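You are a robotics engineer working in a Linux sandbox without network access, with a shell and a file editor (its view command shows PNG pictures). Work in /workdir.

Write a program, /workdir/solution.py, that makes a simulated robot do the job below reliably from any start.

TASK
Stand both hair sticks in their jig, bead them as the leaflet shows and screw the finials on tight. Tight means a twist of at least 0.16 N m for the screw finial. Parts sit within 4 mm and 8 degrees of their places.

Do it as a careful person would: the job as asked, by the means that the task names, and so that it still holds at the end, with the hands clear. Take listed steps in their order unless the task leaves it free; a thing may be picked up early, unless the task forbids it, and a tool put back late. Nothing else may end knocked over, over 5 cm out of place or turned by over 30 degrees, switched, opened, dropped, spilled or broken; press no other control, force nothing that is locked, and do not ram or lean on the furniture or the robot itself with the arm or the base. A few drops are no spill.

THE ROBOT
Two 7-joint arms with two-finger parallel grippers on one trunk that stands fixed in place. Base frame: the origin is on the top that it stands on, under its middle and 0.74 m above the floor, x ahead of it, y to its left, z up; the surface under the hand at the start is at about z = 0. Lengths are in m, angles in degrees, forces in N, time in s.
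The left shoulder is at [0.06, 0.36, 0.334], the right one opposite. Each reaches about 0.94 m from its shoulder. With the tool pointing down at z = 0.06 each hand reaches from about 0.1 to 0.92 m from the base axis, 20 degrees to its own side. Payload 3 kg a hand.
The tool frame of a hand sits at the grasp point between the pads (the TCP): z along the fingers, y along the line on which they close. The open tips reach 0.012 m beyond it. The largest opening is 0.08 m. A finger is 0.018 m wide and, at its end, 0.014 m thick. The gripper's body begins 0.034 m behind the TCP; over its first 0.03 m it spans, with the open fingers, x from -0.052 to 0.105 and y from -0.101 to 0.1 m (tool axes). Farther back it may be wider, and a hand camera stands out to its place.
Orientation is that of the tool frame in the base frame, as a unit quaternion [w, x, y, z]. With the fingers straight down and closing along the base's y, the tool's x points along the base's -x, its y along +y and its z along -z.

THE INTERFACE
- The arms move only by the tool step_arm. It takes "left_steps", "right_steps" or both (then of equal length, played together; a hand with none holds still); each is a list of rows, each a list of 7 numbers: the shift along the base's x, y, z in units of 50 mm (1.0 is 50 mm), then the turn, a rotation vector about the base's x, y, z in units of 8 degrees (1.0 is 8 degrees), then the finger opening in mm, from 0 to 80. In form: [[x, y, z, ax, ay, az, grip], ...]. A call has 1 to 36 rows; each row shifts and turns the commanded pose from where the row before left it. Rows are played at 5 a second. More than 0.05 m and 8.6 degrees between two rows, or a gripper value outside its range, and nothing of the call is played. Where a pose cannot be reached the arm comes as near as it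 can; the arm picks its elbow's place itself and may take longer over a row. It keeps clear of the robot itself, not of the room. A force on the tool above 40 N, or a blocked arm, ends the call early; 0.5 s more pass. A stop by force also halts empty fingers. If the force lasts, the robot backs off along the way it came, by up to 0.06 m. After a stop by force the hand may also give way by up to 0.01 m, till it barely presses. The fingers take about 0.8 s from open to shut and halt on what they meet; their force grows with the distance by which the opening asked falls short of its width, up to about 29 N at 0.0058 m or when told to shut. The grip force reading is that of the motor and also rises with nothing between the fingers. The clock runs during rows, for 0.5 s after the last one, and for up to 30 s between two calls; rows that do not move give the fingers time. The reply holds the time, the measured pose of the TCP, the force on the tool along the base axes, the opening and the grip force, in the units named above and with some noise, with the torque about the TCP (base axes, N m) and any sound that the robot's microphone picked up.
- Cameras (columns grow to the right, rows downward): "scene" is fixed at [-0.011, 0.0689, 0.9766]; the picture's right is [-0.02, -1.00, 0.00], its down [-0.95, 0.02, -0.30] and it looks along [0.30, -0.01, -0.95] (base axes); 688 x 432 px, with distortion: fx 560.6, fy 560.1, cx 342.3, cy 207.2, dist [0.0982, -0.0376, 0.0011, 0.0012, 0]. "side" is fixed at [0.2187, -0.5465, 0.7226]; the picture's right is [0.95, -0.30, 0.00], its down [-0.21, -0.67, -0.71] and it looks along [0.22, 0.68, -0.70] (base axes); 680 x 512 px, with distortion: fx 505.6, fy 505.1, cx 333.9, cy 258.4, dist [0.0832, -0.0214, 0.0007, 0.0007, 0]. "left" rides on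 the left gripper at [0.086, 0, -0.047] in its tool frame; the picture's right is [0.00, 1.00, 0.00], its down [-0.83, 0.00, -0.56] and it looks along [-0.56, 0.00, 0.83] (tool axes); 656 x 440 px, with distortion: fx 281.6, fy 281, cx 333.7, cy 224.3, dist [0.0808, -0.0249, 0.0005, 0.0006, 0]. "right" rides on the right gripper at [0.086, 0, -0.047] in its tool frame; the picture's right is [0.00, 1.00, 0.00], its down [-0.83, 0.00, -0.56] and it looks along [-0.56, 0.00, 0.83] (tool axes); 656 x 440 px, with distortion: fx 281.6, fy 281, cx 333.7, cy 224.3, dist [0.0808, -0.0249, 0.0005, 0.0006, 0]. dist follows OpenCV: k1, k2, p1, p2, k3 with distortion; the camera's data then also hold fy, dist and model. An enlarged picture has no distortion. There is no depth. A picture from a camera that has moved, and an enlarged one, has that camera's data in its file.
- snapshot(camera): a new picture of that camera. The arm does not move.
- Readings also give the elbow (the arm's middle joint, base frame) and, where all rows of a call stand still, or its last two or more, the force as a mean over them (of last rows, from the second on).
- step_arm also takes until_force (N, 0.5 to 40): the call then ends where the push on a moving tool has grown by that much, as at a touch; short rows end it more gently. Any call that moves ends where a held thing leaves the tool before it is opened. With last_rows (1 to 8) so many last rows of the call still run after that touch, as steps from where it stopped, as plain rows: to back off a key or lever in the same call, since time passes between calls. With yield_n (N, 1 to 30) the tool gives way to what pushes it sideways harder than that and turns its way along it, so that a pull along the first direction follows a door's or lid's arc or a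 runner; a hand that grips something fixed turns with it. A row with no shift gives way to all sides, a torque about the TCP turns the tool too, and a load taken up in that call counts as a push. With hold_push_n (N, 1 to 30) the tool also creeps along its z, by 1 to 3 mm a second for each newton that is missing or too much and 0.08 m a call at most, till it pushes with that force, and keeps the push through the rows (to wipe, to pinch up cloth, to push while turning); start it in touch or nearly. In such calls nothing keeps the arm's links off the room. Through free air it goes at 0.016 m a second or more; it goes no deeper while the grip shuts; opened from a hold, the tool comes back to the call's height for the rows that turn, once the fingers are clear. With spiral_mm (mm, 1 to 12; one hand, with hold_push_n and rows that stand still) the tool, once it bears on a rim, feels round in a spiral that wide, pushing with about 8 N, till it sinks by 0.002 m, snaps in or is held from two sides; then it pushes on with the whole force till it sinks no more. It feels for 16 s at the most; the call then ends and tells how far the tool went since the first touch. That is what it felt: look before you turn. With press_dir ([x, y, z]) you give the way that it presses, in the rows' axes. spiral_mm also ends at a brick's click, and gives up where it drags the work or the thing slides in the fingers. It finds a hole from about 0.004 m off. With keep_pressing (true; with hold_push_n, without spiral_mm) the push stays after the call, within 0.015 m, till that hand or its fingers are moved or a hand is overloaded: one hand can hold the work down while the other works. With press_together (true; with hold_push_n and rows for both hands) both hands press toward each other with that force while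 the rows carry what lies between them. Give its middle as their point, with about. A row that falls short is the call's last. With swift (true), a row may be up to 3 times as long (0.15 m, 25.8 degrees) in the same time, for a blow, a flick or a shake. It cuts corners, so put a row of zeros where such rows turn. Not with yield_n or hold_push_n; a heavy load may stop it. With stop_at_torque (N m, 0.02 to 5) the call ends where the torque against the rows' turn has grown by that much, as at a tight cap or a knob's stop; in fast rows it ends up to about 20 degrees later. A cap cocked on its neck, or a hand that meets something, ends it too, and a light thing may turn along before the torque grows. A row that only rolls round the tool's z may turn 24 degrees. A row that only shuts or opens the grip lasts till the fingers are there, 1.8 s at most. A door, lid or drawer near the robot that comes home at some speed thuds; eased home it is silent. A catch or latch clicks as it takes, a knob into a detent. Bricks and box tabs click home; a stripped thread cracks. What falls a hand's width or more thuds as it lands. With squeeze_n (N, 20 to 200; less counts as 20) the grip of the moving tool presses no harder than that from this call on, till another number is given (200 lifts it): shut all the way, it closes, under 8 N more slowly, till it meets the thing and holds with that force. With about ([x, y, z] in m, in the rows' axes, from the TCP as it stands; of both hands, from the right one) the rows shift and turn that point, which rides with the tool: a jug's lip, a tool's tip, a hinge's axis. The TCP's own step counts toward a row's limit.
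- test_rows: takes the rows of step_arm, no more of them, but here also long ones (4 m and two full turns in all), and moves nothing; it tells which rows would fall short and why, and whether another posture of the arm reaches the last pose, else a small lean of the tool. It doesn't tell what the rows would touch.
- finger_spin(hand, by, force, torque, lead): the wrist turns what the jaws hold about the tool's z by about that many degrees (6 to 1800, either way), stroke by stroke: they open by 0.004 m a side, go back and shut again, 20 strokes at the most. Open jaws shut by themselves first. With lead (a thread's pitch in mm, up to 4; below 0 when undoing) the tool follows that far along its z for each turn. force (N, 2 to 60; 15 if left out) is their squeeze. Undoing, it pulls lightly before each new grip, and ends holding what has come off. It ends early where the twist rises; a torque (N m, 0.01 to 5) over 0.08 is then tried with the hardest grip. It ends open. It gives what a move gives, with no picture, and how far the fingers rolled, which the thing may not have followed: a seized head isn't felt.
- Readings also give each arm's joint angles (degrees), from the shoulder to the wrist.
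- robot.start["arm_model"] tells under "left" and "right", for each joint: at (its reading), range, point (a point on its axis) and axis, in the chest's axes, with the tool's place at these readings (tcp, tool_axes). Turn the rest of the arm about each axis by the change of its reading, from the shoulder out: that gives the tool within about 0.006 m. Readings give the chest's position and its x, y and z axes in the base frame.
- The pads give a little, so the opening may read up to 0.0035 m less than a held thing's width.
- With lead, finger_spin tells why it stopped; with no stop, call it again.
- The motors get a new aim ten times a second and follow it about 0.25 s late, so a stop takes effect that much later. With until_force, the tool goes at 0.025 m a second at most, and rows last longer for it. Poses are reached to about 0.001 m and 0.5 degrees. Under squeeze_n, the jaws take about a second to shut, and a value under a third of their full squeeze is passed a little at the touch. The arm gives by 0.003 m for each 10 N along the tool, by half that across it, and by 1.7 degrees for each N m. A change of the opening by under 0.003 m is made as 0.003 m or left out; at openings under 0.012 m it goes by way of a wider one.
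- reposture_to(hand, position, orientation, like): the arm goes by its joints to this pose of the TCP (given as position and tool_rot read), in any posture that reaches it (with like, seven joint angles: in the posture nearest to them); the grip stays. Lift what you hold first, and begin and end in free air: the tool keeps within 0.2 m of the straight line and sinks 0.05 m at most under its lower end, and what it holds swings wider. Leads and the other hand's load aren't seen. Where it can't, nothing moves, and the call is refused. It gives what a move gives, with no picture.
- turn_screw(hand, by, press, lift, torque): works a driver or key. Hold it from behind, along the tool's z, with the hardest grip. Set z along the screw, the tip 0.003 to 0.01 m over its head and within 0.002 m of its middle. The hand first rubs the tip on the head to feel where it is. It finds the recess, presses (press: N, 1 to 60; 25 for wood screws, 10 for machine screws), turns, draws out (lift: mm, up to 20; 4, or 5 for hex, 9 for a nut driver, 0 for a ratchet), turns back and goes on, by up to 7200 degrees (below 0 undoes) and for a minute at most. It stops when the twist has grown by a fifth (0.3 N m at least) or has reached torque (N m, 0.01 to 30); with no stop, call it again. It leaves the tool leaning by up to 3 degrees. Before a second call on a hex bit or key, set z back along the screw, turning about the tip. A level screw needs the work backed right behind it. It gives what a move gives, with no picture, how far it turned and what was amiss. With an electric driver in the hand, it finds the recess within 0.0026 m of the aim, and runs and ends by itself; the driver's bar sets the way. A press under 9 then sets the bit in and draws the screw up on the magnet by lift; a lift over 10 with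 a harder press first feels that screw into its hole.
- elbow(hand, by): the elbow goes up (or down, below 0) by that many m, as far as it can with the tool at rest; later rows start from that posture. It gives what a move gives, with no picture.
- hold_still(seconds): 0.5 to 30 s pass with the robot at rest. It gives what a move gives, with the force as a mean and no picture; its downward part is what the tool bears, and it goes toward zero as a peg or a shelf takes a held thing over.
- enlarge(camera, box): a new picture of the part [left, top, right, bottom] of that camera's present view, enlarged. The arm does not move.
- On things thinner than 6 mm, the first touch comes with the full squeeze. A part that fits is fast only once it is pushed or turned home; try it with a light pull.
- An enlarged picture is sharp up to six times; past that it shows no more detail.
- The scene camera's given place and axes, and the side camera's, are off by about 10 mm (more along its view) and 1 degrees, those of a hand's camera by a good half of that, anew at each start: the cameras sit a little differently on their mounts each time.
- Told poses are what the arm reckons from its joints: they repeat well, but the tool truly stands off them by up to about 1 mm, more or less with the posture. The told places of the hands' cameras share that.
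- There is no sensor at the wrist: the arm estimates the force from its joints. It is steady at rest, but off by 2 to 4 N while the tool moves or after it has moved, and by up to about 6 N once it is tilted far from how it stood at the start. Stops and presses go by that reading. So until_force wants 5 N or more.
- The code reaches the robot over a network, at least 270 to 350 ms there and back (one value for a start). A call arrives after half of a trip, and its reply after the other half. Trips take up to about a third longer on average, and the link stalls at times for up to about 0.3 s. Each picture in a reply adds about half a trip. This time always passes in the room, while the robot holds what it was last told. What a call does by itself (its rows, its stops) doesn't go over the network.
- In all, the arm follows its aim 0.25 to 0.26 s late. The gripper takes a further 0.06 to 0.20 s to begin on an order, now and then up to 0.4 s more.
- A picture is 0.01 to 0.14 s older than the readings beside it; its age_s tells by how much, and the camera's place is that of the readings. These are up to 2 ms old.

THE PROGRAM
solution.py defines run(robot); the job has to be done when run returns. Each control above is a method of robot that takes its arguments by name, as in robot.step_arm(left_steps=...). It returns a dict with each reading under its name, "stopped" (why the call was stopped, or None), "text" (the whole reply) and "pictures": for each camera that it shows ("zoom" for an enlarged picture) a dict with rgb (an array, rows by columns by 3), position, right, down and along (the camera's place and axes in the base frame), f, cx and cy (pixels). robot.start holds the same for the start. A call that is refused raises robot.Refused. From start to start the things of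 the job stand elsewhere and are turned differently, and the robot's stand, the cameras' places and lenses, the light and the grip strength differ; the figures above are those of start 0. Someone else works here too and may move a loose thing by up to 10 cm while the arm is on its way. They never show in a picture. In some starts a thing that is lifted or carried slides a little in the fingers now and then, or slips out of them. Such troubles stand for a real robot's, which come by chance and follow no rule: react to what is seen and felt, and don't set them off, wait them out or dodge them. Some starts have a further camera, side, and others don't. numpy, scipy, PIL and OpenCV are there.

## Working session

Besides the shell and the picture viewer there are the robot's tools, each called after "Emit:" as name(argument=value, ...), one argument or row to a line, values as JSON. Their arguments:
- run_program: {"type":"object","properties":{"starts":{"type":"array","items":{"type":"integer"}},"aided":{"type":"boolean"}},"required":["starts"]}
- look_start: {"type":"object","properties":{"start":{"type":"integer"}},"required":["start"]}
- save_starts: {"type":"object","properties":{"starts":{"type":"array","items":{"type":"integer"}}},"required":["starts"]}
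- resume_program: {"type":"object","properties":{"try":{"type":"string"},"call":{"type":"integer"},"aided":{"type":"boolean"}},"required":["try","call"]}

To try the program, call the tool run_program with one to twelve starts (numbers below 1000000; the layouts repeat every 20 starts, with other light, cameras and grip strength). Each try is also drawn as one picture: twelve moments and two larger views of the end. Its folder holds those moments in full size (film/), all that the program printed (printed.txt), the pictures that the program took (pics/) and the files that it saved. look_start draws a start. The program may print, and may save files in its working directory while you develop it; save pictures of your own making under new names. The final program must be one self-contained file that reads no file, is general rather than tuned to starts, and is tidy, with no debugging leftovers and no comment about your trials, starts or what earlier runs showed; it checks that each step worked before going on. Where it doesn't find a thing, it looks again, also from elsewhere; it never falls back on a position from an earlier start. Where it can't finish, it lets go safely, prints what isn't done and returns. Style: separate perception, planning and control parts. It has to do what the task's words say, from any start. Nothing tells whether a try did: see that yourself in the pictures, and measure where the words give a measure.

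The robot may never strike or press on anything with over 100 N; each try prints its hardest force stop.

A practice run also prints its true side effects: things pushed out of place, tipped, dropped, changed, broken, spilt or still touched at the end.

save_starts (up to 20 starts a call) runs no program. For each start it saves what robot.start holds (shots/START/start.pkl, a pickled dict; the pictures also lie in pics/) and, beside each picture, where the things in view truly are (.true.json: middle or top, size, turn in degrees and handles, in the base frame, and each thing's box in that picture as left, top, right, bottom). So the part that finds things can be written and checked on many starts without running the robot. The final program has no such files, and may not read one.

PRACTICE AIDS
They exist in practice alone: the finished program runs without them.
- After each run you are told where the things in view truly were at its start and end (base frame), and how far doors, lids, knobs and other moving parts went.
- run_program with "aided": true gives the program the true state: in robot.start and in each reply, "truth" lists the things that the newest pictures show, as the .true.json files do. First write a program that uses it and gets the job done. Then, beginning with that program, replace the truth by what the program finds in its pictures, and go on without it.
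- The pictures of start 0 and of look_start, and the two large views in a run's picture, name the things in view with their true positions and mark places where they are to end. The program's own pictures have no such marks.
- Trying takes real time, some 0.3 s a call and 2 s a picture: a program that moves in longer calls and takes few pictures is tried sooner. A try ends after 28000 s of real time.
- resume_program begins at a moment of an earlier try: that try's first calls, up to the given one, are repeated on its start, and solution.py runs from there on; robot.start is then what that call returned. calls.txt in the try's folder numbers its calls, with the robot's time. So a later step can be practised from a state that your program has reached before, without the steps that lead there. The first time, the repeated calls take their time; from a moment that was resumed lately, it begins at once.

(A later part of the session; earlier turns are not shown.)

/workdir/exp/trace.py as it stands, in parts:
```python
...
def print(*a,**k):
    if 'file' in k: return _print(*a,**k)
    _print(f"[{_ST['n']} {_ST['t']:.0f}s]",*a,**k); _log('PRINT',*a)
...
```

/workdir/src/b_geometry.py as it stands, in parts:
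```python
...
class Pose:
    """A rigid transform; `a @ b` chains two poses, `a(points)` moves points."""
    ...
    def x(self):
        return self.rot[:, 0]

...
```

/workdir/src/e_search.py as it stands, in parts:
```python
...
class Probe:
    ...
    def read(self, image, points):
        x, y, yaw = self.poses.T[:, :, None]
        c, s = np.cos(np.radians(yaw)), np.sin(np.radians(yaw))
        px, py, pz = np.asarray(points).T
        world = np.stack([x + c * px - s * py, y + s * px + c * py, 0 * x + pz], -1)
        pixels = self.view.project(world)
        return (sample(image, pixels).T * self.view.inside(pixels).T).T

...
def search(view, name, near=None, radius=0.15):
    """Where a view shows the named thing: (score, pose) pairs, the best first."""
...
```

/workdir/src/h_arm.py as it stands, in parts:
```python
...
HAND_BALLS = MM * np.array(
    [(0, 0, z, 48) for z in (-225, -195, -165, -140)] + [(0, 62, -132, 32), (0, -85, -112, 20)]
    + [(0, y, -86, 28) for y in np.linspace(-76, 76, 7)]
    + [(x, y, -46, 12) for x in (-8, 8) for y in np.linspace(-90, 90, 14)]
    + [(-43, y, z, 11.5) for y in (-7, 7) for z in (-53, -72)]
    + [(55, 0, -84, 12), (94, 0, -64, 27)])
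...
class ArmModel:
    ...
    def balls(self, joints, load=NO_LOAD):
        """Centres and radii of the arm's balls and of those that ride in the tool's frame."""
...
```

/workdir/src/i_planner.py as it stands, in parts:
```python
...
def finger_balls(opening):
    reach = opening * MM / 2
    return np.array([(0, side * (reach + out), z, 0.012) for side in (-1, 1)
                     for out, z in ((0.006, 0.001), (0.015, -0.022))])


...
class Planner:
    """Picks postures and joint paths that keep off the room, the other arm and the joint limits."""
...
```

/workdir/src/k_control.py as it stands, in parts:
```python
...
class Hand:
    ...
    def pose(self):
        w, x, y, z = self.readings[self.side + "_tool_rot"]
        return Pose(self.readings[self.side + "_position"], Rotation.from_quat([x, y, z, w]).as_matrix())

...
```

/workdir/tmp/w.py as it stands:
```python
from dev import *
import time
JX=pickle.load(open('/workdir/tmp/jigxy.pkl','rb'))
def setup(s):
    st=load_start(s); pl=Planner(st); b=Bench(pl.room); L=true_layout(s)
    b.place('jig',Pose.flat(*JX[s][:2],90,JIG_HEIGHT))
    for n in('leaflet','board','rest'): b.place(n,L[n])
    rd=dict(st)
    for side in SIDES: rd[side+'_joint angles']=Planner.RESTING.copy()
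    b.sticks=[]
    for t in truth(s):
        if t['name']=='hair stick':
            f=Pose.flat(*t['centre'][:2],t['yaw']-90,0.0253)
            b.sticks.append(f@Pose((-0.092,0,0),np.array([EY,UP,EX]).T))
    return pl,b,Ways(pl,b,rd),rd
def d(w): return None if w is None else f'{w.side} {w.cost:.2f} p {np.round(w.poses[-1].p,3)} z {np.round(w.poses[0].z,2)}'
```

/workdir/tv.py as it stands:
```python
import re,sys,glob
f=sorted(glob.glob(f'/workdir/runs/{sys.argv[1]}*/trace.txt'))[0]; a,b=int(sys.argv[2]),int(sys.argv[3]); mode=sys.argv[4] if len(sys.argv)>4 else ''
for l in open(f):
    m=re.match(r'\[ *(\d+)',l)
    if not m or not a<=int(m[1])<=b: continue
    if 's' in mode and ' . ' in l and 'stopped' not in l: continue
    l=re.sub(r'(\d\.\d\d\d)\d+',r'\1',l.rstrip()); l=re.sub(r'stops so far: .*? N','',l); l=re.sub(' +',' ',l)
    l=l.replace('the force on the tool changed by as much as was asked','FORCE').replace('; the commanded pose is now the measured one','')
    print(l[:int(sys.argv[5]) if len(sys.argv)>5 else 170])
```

```bash
cd /workdir; python3 tv.py 020_start52 95 114 x 200 | grep -v "find_[sh]" | tail -22; echo; python3 tv.py 020_start46 116 131 x 220;  python3 tv.py 020_start46 190 203 x 220
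```

```text
[ 97 151.1] . r step aim_stick/look_twice (330.1 287.5 205.0) g80.0 F [-1.4, 0.4, 0.6] Mz -0.16 gf 0.1
[100 154.2] . l step insert_stick/aim_stick (283.9 520.2 158.1) g7.6 F [-1.0, 2.9, 0.7] Mz 0.19 gf 28.1
[103 157.2] . r step aim_stick/look_twice (239.3 287.5 204.8) g80.0 F [-0.1, 0.9, 0.3] Mz 0.04 gf 0.1
[106 160.4] . l step insert_stick/aim_stick (284.6 519.5 149.1) g7.6 F [0.5, 2.7, 2.1] Mz 0.25 gf 28.0
[107 162.9] . l step insert_stick/lower_stick (284.4 519.3 136.0) g7.6 F [0.0, 2.9, 1.3] Mz 0.38 gf 27.3
[108 166.6] . l step insert_stick/lower_stick (284.2 520.1 88.7) g7.6 F [-0.2, 2.5, 1.5] Mz 0.4 gf 27.7 stopped in row 14 (left hand): FORCE; the commanded pose now lies on the row's line, as far alon
[109 168.3] . l step release/set_grip (283.9 518.9 88.8) g29.6 F [-0.4, 2.3, 1.2] Mz 0.19 gf 0.2
[110 171.0] . l step insert_stick/withdraw (313.0 519.2 158.4) g29.6 F [-1.2, 1.0, -0.1] Mz 0.0 gf 0.1
[112 173.4] . r step <lambda>/look_twice (329.6 287.5 204.5) g80.0 F [-2.2, 0.8, -0.6] Mz -0.42 gf 0.0
[113 173.4] ===== thread a red round bead on the right stick
[113 173.4] to_look None 0.0s
[113 173.4] PRINT Trouble at 'thread a red round bead on the right stick': neither arm can reach there
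[114 176.8] . l step back_off/withdraw (342.1 519.2 227.5) g29.6 F [-1.0, 1.8, 1.8] Mz 0.02 gf 0.0

[116 185.3] search board [116] 0.966; (290.0 242.0 0.0) yaw -77.0 0.2s
[118 188.4] . r step read_board/look_twice (267.7 174.1 174.1) g79.6 F [2.8, 0.9, 4.0] Mz 0.04 gf 0.0
[119 188.4] board ['red round bead', 'white barrel bead', 'purple round bead', 'gold finial', 'white barrel bead', 'gold spacer bead', 'red round bead', 'teal round bead', 'gold spacer bead', 'yellow barrel bead', 'gold 
[119 188.4] to_take_part red round bead way right cost 1.86 n 2 p (208.3 271.3 68.0) z [-0.34 0. -0.94] j [51. 45. 25. 99. 2. 47. 69.]; (208.3 271.3 20.5) yaw 0.0 1.7s
[120 193.6] . r step open_to/set_grip (267.8 174.1 174.0) g30.2 F [2.9, 0.8, 4.0] Mz 0.07 gf 0.0
[121 196.7] . r repo grasp_part/change_posture (225.5 261.9 67.8) g30.2 F [0.9, -2.2, 1.2] Mz -0.15 gf 0.0 j [49, 44, 25, 99, 2, 47, 67]
[122 198.1] . r step take_part/grasp_part (208.8 270.9 67.8) g30.2 F [1.8, -2.9, 1.8] Mz -0.25 gf 0.1
[123 199.2] . r step take_part/grasp_part (208.0 271.4 67.9) g30.2 F [1.8, -3.2, 2.1] Mz -0.27 gf 0.1
[124 199.2] find_part_again red round bead [124] sup 0.88 p (209.4 269.9 20.5) z [-0. 0. 1.] yaw 0.0 0.0s
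[125 202.4] . r step grasp_part/descend (209.4 270.1 33.3) g30.2 F [-0.4, -2.0, 2.9] Mz -0.12 gf 0.1
[126 204.1] . r step take/set_grip (209.6 270.2 33.5) g16.2 F [-0.3, -2.0, 3.2] Mz -0.14 gf 25.4
[127 206.2] . r step take_part/grasp_part (209.7 269.6 105.4) g16.2 F [-0.9, -2.7, 1.5] Mz -0.11 gf 24.7
[127 206.2] to_thread right way right cost 3.52 n 4 p (261.3 439.3 229.9) z [ 0. 0.34 -0.94] j [-139. -68. -115. 63. -61. 60. -173.] 0.2s
[128 207.8] . r step thread_bead/set_on_rod (244.0 249.4 105.1) g16.2 F [-1.0, -2.2, 0.8] Mz -0.16 gf 24.6
[128 207.8] PRINT Trouble at 'thread a red round bead on the right stick': the right arm finds no way there
[129 219.5] . r step clear_hands/back_off (244.0 250.0 184.9) g16.2 F [2.4, -1.6, 0.1] Mz -0.1 gf 24.7
[129 219.5] to_lay right None 0.3s
[129 219.5] PRINT Trouble at clearing the hands: neither arm can reach there
[130 221.2] . r step park/park (261.4 239.5 184.9) g16.2 F [0.3, -1.2, 1.0] Mz -0.15 gf 25.0
[131 223.3] . r repo park/change_posture (478.0 -52.7 431.7) g16.2 F [1.1, -0.7, 1.0] Mz 0.14 gf 25.4 j [21, -5, 14, 108, 3, 82, 32]
[190 328.3] . l step release/set_grip (286.1 519.6 170.5) g30.2 F [-0.9, 0.9, 0.7] Mz -0.02 gf 0.1
[191 330.2] . l step thread_bead/leave_on_rod (285.2 519.5 233.1) g30.2 F [0.0, 0.2, -0.6] Mz -0.22 gf 0.0
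[192 330.2] find_seated_part gold spacer bead [192] sup 0.71 p (286.3 520.5 124.7) z [-0. -0. 1.] yaw -0.0 0.1s
[192 330.2] ===== thread a yellow barrel bead on the right stick
[192 330.2] to_take_part yellow barrel bead way right cost 1.41 n 2 p (327.3 198.7 67.5) z [-0.1 -0.18 -0.98] j [ 63. 39. 1. 100. 0. 52. 4.]; (327.3 198.7 20.5) yaw 0.0 2.9s
[193 336.1] . l repo park/change_posture (357.3 359.5 601.7) g30.2 F [1.3, -0.3, 0.7] Mz 0.11 gf 0.0 j [0, -40, 0, 115, 0, 105, 0]
[194 339.0] . r repo grasp_part/change_posture (515.5 -74.7 400.8) g29.9 F [2.4, 0.0, 3.6] Mz -0.02 gf 0.0 j [27, 0, 5, 108, 0, 79, 2]
[195 341.2] . r repo grasp_part/change_posture (327.1 197.6 67.9) g29.9 F [1.9, -0.6, 2.8] Mz 0.02 gf 0.1 j [62, 39, 2, 101, -1, 52, 5]
[196 343.0] . r step take_part/grasp_part (327.5 198.4 67.5) g29.9 F [1.4, -0.7, 2.8] Mz 0.01 gf 0.1
[197 343.0] find_part_again yellow barrel bead [197] sup 0.94 p (327.7 198.3 20.5) z [0. 0. 1.] yaw 0.0 0.1s
[198 346.3] . r step grasp_part/descend (327.9 198.8 32.8) g29.9 F [0.9, -2.0, 1.4] Mz -0.05 gf 0.2
[199 347.8] . r step take/set_grip (328.0 198.8 32.9) g14.0 F [0.9, -2.0, 1.5] Mz -0.05 gf 25.1
[200 349.9] . r step take_part/grasp_part (327.6 198.8 104.8) g14.0 F [2.8, 0.0, 0.4] Mz -0.12 gf 25.5
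[200 349.9] to_thread right way right cost 3.47 n 4 p (261.0 439.6 232.1) z [-0. 0.21 -0.98] j [-130. -68. -122. 49. -52. 71. -179.] 0.2s
[200 349.9] PRINT Trouble at 'thread a yellow barrel bead on the right stick': the right arm finds no way there
[201 363.7] . r step clear_hands/back_off (327.4 198.4 184.5) g14.0 F [0.9, -2.0, 1.7] Mz 0.02 gf 25.4
[201 363.7] to_lay right None 0.4s
[201 363.7] PRINT Trouble at clearing the hands: neither arm can reach there
[202 366.2] . r repo park/change_posture (490.0 -90.2 447.5) g14.0 F [0.2, -1.8, 1.1] Mz -0.04 gf 24.5 j [30, -6, 2, 107, 0, 84, 2]
[203 369.0] . r repo park/change_posture (357.8 -359.8 601.8) g14.0 F [2.5, -0.1, 1.7] Mz 0.09 gf 25.5 j [0, -40, 0, 115, 0, 105, 0]
[203 369.0] to_look way left cost 0.26 n 2 p (335.2 520.9 261.0) z [-0.31 -0.18 -0.93] j [ -27. -22. -3. 150. -1. 73. -179.] 0.5s
```

```bash
cd /workdir; python3 tv.py 020_start52 0 60 s 200 | grep -v "find_[sh]" | head -30; python3 tv.py 020_start46 131 175 s 200 | head -40
```

```text
[ 0 0.0] ===== look at the bench
[ 11 12.5] settle_mount sup 1.00 p (-0.1 0.0 0.1) z [-0.017 -0. 1. ] yaw -0.2 0.0s
[ 21 26.1] settle_mount sup 1.00 p (-0.1 0.0 0.1) z [-0. 0.004 1. ] yaw -0.3 0.0s
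[ 23 26.1] search leaflet [22] 0.997; (515.0 499.0 0.0) yaw -93.0 0.0s
[ 23 26.1] search leaflet [23] 0.0s
[ 23 26.1] search jig [22] 1.000; (284.0 479.0 0.0) yaw 90.0 0.1s
[ 23 26.1] search jig [23] 0.1s
[ 23 26.1] search board [22] 0.2s
[ 23 26.1] search board [23] 0.821; (317.0 -522.0 0.0) yaw 180.0 0.2s
[ 23 26.1] search rest [22] 0.1s
[ 23 26.1] search rest [23] 0.1s
[ 25 26.1] search rest 0.1s
[ 25 26.1] search rest 0.1s
[ 25 26.1] to_look None 0.0s
[ 25 26.1] to_look way left cost 0.05 n 2 p (374.1 310.0 412.6) z [-0.56 0. -0.83] j [ 5. -20. 1. 126. 4. 108. 6.] 0.4s
[ 30 33.5] search rest [28] 0.935; (149.0 703.0 0.0) yaw -66.0 0.2s
[ 30 33.5] search rest 0.2s
[ 30 33.5] search rest 0.2s
[ 30 33.5] to_look way left cost 1.55 n 2 p (305.7 433.8 205.7) z [-0.21 -0.12 -0.97] j [ -6. -35. -14. 169. -5. 59. 17.] 0.3s
[ 35 41.8] find_jig [33, 35] sup 0.86 p (284.9 479.8 66.1) z [0. 0. 1.] yaw 90.2 0.3s
[ 35 41.8] ===== stand the right stick
[ 35 41.8] to_look way left cost 0.15 n 2 p (207.3 690.5 212.6) z [-0.49 -0.28 -0.83] j [-40. -4. -18. 140. -17. 75. -19.] 0.4s
[ 38 46.1] search rest [38] 0.963; (154.0 700.0 0.0) yaw -68.0 0.1s
[ 38 46.1] search stick [38] 0.899; (133.0 671.6 0.0) yaw -68.0; 0.882; (185.0 689.6 0.0) yaw -70.0; 0.753; (120.0 710.6 0.0) yaw -70.0 0.4s
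[ 43 50.0] find_lying_stick [39, 42] sup 0.88 p (100.4 762.5 27.3) z [ 0.358 -0.932 -0.065] yaw 21.0 1.5s
[ 43 50.0] find_lying_stick [40, 43] sup 0.85 p (146.9 780.9 25.9) z [ 0.363 -0.932 0.001] yaw 21.3 1.5s
[ 43 50.0] to_take_for_standing way left cost 1.79 n 2 p (196.3 653.9 118.2) z [-0.18 0.47 -0.87] j [-56. -9. -11. 168. -95. 22. -45.]; (146.9 780.9 25.9) yaw 21.3; StickGrasp(along=0.135, lean=30, ro
[ 53 71.0] to_stand left way left cost 0.41 n 4 p (286.7 439.9 227.4) z [-0.86 0. -0.5 ] j [ -3. -4. -8. 145. -10. 98. -186.] 0.0s
[ 57 78.9] to_watch right way right cost 1.81 n 2 p (299.8 267.7 158.9) z [-0.34 0.94 -0.01] j [ 39. 38. 19. 115. 117. 65. 19.] 0.8s
[132 225.5] to_look way left cost 0.30 n 2 p (335.2 520.7 242.9) z [-0.31 -0.18 -0.93] j [ -29. -20. -2. 152. -1. 70. -180.] 0.4s
[138 235.7] find_seated_part red round bead [136, 138] sup 0.00 p (286.5 442.4 122.6) z [-0. 0. 1.] yaw 0.0 0.1s
[138 235.7] to_look way right cost 0.62 n 2 p (330.0 195.3 182.0) z [-0. -0.11 -0.99] j [ 64. 25. 0. 107. -3. 54. -23.] 0.5s
[144 248.1] search board [144] 0.971; (292.0 237.0 0.0) yaw 105.0 0.2s
[147 251.3] board ['gold finial', 'yellow barrel bead', 'gold spacer bead', 'teal round bead', 'red round bead', 'gold spacer bead', 'white barrel bead', 'gold finial', 'purple round bead', 'white bar
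[147 251.3] to_take_part red round bead way right cost 0.94 n 2 p (361.2 260.1 66.2) z [ 0.1 -0.18 -0.98] j [ 67. 48. -1. 85. -11. 55. -47.]; (361.2 260.1 19.7) yaw 0.0 1.1s
[151 258.6] find_part_again red round bead [151] sup 0.94 p (360.2 259.5 19.7) z [0. 0. 1.] yaw 0.0 0.1s
[154 265.5] to_thread right way right cost 2.45 n 4 p (260.6 439.6 229.1) z [-0. 0.2 -0.98] j [ 61. 58. 30. 51. -24. 64. -186.] 0.2s
[161 276.1] find_rod_tip [159, 161] sup 0.87 p (285.9 440.0 194.7) z [0. 0. 1.] yaw 0.0 0.3s
[162 276.1] find_held_part red round bead [162] sup 0.89 p (-1.2 0.1 10.2) z [ 0.204 0. -0.979] yaw 180.0 0.3s
[168 287.5] find_seated_part red round bead [168] sup 0.81 p (285.7 439.7 124.1) z [0. 0. 1.] yaw 0.0 0.1s
[168 287.5] ===== thread a gold spacer bead on the left stick
[168 287.5] to_take_part gold spacer bead way left cost 3.18 n 2 p (280.8 186.3 65.4) z [-0.23 0.41 -0.88] j [ 31. 7. 10. 159. -14. 43. -6.]; (280.8 186.3 20.4) yaw 0.0 2.6s
```

Emit:
run_program(
  starts=[1],
  aided=true,
)

```text
start 1: the program ran to its end; ended at 228 s after 562 calls; force stops 0; side effects: none; picture: runs/024_start1/film.png
truly, at the start (base frame, m): hair stick middle [0.244, 0.275, 0.025], turned 1.0 degrees; spacer bead middle [0.164, -0.193, 0.024], turned -113.0 degrees; round bead middle [0.056, -0.201, 0.028], turned -113.0 degrees; barrel bead middle [0.14, -0.128, 0.028], turned -113.0 degrees; round bead middle [0.208, -0.212, 0.028], turned -113.0 degrees; spacer bead middle [0.1, -0.22, 0.024], turned -113.0 degrees; hair stick middle [0.294, 0.276, 0.025], turned 1.0 degrees; round bead middle [0.096, -0.109, 0.028], turned -113.0 degrees; barrel bead middle [0.145, -0.239, 0.028], turned -113.0 degrees; barrel bead middle [0.12, -0.174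, 0.028], turned -113.0 degrees; round bead middle [0.228, -0.166, 0.028], turned -113.0 degrees; screw finial middle [0.076, -0.155, 0.03], turned 67.0 degrees; screw finial middle [0.189, -0.258, 0.03], turned 67.0 degrees; leaflet middle [0.537, 0.141, 0.133], turned -85.0 degrees; snap pearl middle [0.347, -0.45, 0.027], turned 90.0 degrees; snap pearl middle [0.347, -0.5, 0.027], turned 90.0 degrees
truly, at the end (base frame, m): hair stick middle [0.244, 0.275, 0.025], turned 1.0 degrees; spacer bead middle [0.164, -0.193, 0.024], turned -113.0 degrees; round bead middle [0.056, -0.201, 0.028], turned -113.0 degrees; barrel bead middle [0.14, -0.128, 0.028], turned -113.0 degrees; round bead middle [0.208, -0.212, 0.028], turned -113.0 degrees; spacer bead middle [0.1, -0.22, 0.024], turned -113.0 degrees; hair stick middle [0.294, 0.276, 0.025], turned 1.0 degrees; round bead middle [0.096, -0.109, 0.028], turned -113.0 degrees; barrel bead middle [0.145, -0.239, 0.028], turned -113.0 degrees; barrel bead middle [0.12, -0.174, 0.028], turned -113.0 degrees; round bead middle [0.228, -0.166, 0.028], turned -113.0 degrees; screw finial middle [0.076, -0.155, 0.03], turned 67.0 degrees; screw finial middle [0.189, -0.258, 0.03], turned 67.0 degrees
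```

```bash
cd /workdir; cat > tmp/sc.py <<'E'
exec(open('tmp/w.py').read())
import re,collections
pl,b,ways,rd=setup(1)
D=pickle.load(open('runs/024_start1/self.pkl','rb')); S=[]; cnt=collections.Counter()
for side,goal,j,oj,p,rot,u,t in D:
    m=re.search(r'\(row (\d+): ([^;]*); short by (\S+) m and (\S+) deg',t)
    if not m: cnt[side,goal,'all ok']+=1; S.append((side,goal,'free',Pose(p-u*0.006*32,rot),j,oj,u)); continue
    row=int(m[1]); why=m[2] if 'joint' not in m[2] else 'joint'
    cnt[side,goal,why,row>5]+=1
    if row>5: S.append((side,goal,why,Pose(p-u*(0.006*(row-4)-float(m[3])),rot),j,oj,u))
E
python3 - <<'E'
exec(open('tmp/sc.py').read())
for k,v in sorted(cnt.items(),key=str): print(k,v)
import matplotlib; matplotlib.use('Agg'); import matplotlib.pyplot as plt
E
```

```text
('left', (0.0, 0.0), "the arm would meet the robot's body", False) 4
('left', (0.0, 0.0), "the arm would meet the robot's body", True) 30
('left', (0.0, 0.0), 'all ok') 36
('left', (0.0, 0.0), 'joint', True) 1
('left', (0.0, 0.0), 'the arm would meet the other arm', False) 9
('left', (0.06, -0.36), "the arm would meet the robot's body", False) 29
('left', (0.06, -0.36), "the arm would meet the robot's body", True) 110
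('left', (0.06, -0.36), 'all ok') 2
('left', (0.06, -0.36), 'joint', False) 1
('left', (0.06, -0.36), 'the arm is stretched', False) 1
('left', (0.06, -0.36), 'the arm would meet the other arm', False) 5
('left', (0.06, -0.36), 'the arm would meet the other arm', True) 112
('right', (0.06, -0.36), "the arm would meet the robot's body", False) 30
('right', (0.06, -0.36), "the arm would meet the robot's body", True) 58
('right', (0.06, -0.36), 'joint', False) 18
('right', (0.06, -0.36), 'joint', True) 94Traceback (most recent call last):
  File "<stdin>", line 3, in <module>
ModuleNotFoundError: No module named 'matplotlib'
```

```bash
cd /workdir; python3 - <<'E'
exec(open('tmp/sc.py').read())
foot=np.array([0.06,-0.36,0]); HB=np.r_[HAND_BALLS,finger_balls(30)]
names=['wrist']*4+['w2','w3']+['palm']*7+['palmlow']*28+['box']*4+['cam0','cam']+['fing']*4
c,r,link=pl.arms['right'].balls(Planner.RESTING); c=c[0]
print('shoulder',pl.arms['right'].points[1])
def gap(pose,sel):
    P=pose(HB[:,:3]); d=cdist(P,c[sel])-HB[:,3:]-r[sel]; i,k=np.unravel_index(d.argmin(),d.shape); return d[i,k],i,k,P[i]-foot
for key in (('left',"the arm would meet the robot's body"),('left','the arm would meet the other arm'),('right',"the arm would meet the robot's body")):
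    rows=[(gap(s[3],link<=2 if key[0]=='left' else link<=1),s) for s in S if s[0]==key[0] and s[1][1]<0 and s[2]==key[1]]
    g=np.array([x[0][0] for x in rows])*1000; print(key,len(g),np.percentile(g,[0,10,50,90,100]).round())
    by=collections.defaultdict(list)
    for (d,i,k,P),s in rows: by[names[i],k].append(d*1000)
    for k,v in sorted(by.items()): print('   ',k,len(v),np.percentile(v,[0,50,100]).round())
E
```

```text
shoulder [ 0.0597 -0.3599  0.3341]
('left', "the arm would meet the robot's body") 110 [-0. 22. 39. 45. 98.]
    ('box', np.int64(3)) 1 [41. 41. 41.]
    ('box', np.int64(11)) 1 [81. 81. 81.]
    ('cam', np.int64(2)) 1 [32. 32. 32.]
    ('cam', np.int64(3)) 3 [31. 35. 35.]
    ('cam', np.int64(4)) 2 [16. 19. 22.]
    ('cam', np.int64(5)) 1 [-0. -0. -0.]
    ('fing', np.int64(0)) 3 [35. 36. 40.]
    ('fing', np.int64(2)) 1 [47. 47. 47.]
    ('palm', np.int64(2)) 2 [39. 40. 40.]
    ('palm', np.int64(3)) 6 [39. 41. 98.]
    ('palm', np.int64(4)) 1 [41. 41. 41.]
    ('palmlow', np.int64(1)) 21 [35. 38. 42.]
    ('palmlow', np.int64(2)) 18 [41. 43. 45.]
    ('palmlow', np.int64(3)) 8 [41. 43. 46.]
    ('palmlow', np.int64(7)) 2 [35. 35. 36.]
    ('w2', np.int64(3)) 3 [43. 45. 45.]
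    ('w2', np.int64(5)) 2 [25. 29. 33.]
    ('w2', np.int64(11)) 1 [80. 80. 80.]
    ('w3', np.int64(3)) 2 [40. 41. 41.]
    ('w3', np.int64(4)) 3 [28. 39. 39.]
    ('wrist', np.int64(5)) 5 [ 2. 13. 22.]
    ('wrist', np.int64(11)) 23 [15. 34. 46.]
('left', 'the arm would meet the other arm') 112 [-17. -10.   7.  39.  49.]
    ('box', np.int64(5)) 2 [-3. -2. -0.]
    ('box', np.int64(11)) 2 [-2.  1.  3.]
    ('fing', np.int64(0)) 1 [38. 38. 38.]
    ('palm', np.int64(4)) 1 [41. 41. 41.]
    ('palm', np.int64(11)) 3 [-3.  1. 24.]
    ('palmlow', np.int64(2)) 4 [40. 45. 46.]
    ('palmlow', np.int64(3)) 1 [44. 44. 44.]
    ('palmlow', np.int64(5)) 12 [-16. -10.   5.]
    ('w2', np.int64(11)) 18 [-9.  5. 25.]
    ('w3', np.int64(3)) 2 [36. 37. 39.]
    ('w3', np.int64(4)) 2 [43. 44. 46.]
    ('w3', np.int64(5)) 2 [41. 42. 42.]
    ('w3', np.int64(11)) 13 [-17.  -4.  49.]
    ('wrist', np.int64(5)) 6 [ 2.  8. 38.]
    ('wrist', np.int64(11)) 43 [-8. 11. 35.]
('right', "the arm would meet the robot's body") 58 [-27.  24.  38.  51. 119.]
    ('box', np.int64(3)) 1 [119. 119. 119.]
    ('box', np.int64(11)) 1 [69. 69. 69.]
    ('cam', np.int64(1)) 3 [32. 32. 33.]
    ('cam', np.int64(2)) 2 [28. 30. 32.]
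    ('cam', np.int64(3)) 3 [34. 37. 38.]
    ('cam', np.int64(4)) 1 [52. 52. 52.]
    ('cam', np.int64(5)) 2 [26. 36. 45.]
    ('cam', np.int64(11)) 5 [-27.  -8.  20.]
    ('palm', np.int64(2)) 1 [42. 42. 42.]
    ('palm', np.int64(11)) 3 [ 9. 36. 61.]
    ('palmlow', np.int64(1)) 20 [34. 38. 43.]
    ('palmlow', np.int64(2)) 2 [43. 43. 44.]
    ('palmlow', np.int64(3)) 2 [42. 44. 45.]
    ('palmlow', np.int64(5)) 4 [31. 45. 65.]
    ('w2', np.int64(3)) 2 [41. 41. 42.]
    ('w2', np.int64(11)) 2 [40. 62. 84.]
    ('wrist', np.int64(11)) 4 [33. 35. 36.]
```

```bash
cd /workdir; python3 - <<'E'
exec(open('tmp/sc.py').read())
foot=np.array([0.06,-0.36,0]); HB=np.r_[HAND_BALLS,finger_balls(30)]
HB[HB[:,0]>0.09,3]=0.02
zs=np.arange(0.0,0.47,0.02)
for side in ('left','right'):
  for lo,hi in ((-20,35),(35,65),(65,120)):
    R=[]
    for s in S:
        if s[0]!=side or s[1][1]==0: continue
        P=s[3](HB[:,:3])-foot; az=np.degrees(np.arctan2(P[:,1],P[:,0])); k=(az>lo)&(az<=hi)
        if not k.any(): continue
        h=HB[k,3,None]**2-(zs-P[k,2,None])**2
        R.append(np.where(h>0,np.hypot(P[k,0],P[k,1])[:,None]-np.sqrt(abs(h)),1).min(0))
    R=np.sort(R,0)*1000
    print(side,lo,hi,' '.join(f'{min(v,999):3.0f}' for v in R[2]))
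print('           ',' '.join(f'{v*1000:3.0f}' for v in zs))
print('mast')
for s in S:
    if s[1][1]==0 and s[2]!='free':
        P=s[3](HB[:,:3]); o=[]
        for n,(N,off) in pl.room.solids.items():
            if 'mast' in n:
                d=(P@N.T-off).max(-1)-HB[:,3]; k=d.argmin(); o.append((round(d[k]*1000),n,np.round(P[k],2).tolist()))
        print(min(o),np.round(s[3].p,2),end=' | ')
print([np.round(s[3].p,2).tolist() for s in S if s[1][1]==0 and s[2]=='free'][:8])
E
```

```text
left -20 35 999 117 119 115 104 105 103  99  97  87  82  75  57  61  65  65  83  87  88  93  97 103 133 999
left 35 65 999 119 118 107 104 103 102 102  96  77  75  61  70  68  74  83  94 104 101  94  89  93 108 999
left 65 120 999 151 154 110 105 104 103 101  99 101 101  80  71  81  86 110 133 139 148 149 156 164 178 209
right -20 35 999 154 146 111 103 104 106 102 108 118 122 112 109 120  99 110 163 176 183 191 198 200 209 999
right 35 65 999 133 135 115 106 107 105 105 104 117 126 126 122 116 101 111 157 174 189 197 202 205 214 999
right 65 120 999 162 162 117 105 104 102 103 112 117 146 147 140 146 119 137 169 176 185 193 199 200 207 999
              0  20  40  60  80 100 120 140 160 180 200 220 240 260 280 300 320 340 360 380 400 420 440 460
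mast
(-29, 'mast', [-0.0, -0.04, 0.27]) [ 0.08 -0.06  0.19] | (-30, 'mast', [0.02, 0.01, 0.3]) [ 0.09 -0.07  0.1 ] | (-50, 'mast plate', [0.05, 0.0, 0.08]) [0.13 0.03 0.03] | (-29, 'mast plate', [0.05, -0.04, 0.12]) [ 0.11 -0.07  0.03] | (-14, 'mast', [0.01, 0.01, 0.3]) [ 0.09 -0.02  0.19] | (-50, 'mast plate', [0.05, 0.01, 0.1]) [ 0.1  -0.09  0.1 ] | (-55, 'mast plate', [0.05, 0.0, 0.09]) [ 0.15 -0.05  0.07] | (-50, 'mast plate', [0.06, -0.0, 0.1]) [ 0.12 -0.05  0.03] | (-46, 'mast plate', [0.04, 0.01, 0.07]) [0.12 0.05 0.03] | (-35, 'mast plate', [0.04, 0.02, 0.11]) [ 0.09 -0.02  0.07] | (-16, 'mast', [0.01, -0.02, 0.28]) [ 0.07 -0.07  0.19] | (-20, 'mast', [0.03, -0.04, 0.25]) [ 0.12 -0.12  0.07] | (-41, 'mast', [-0.02, -0.05, 0.39]) [ 0.08 -0.06  0.19] | (-10, 'mast', [0.02, -0.01, 0.28]) [ 0.08 -0.05  0.19] | (-38, 'mast plate', [0.03, -0.0, 0.11]) [ 0.11 -0.03  0.03] | (-46, 'mast plate', [0.05, -0.0, 0.07]) [ 0.08 -0.04  0.03] | (-30, 'mast plate', [0.07, -0.02, 0.11]) [0.1  0.02 0.07] | (-19, 'mast plate', [0.03, -0.04, 0.09]) [ 0.13 -0.05  0.03] | (-36, 'mast', [0.0, 0.06, 0.26]) [0.12 0.06 0.1 ] | (-44, 'mast plate', [0.05, -0.01, 0.07]) [ 0.11 -0.07  0.03] | (-43, 'mast plate', [0.05, 0.01, 0.07]) [ 0.1  -0.02  0.03] | (-22, 'mast', [-0.0, 0.03, 0.28]) [ 0.1  -0.    0.19] | (-5, 'mast plate', [0.1, -0.01, 0.1]) [0.2  0.03 0.1 ] | (-40, 'mast plate', [0.05, -0.03, 0.11]) [ 0.1  -0.09  0.03] | (-30, 'mast plate', [0.06, -0.02, 0.11]) [0.11 0.02 0.07] | (-30, 'mast plate', [0.06, 0.02, 0.07]) [0.13 0.02 0.03] | (-31, 'mast plate', [0.04, 0.03, 0.08]) [ 0.06 -0.08  0.07] | (-16, 'mast foot', [0.0, -0.04, 0.08]) [ 0.09 -0.05  0.03] | (-44, 'mast plate', [0.05, -0.02, 0.08]) [ 0.15 -0.06  0.07] | (-34, 'mast plate', [0.07, -0.01, 0.03]) [0.17 0.05 0.03] | (1, 'mast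 plate', [0.11, -0.03, 0.15]) [ 0.18 -0.08  0.07] | [[0.08, 0.03, 0.03], [0.07, -0.06, 0.1], [0.09, 0.02, 0.03], [0.08, -0.04, 0.19], [0.09, 0.02, 0.19], [0.08, -0.03, 0.1], [0.08, 0.04, 0.03], [0.07, -0.05, 0.07]]
```

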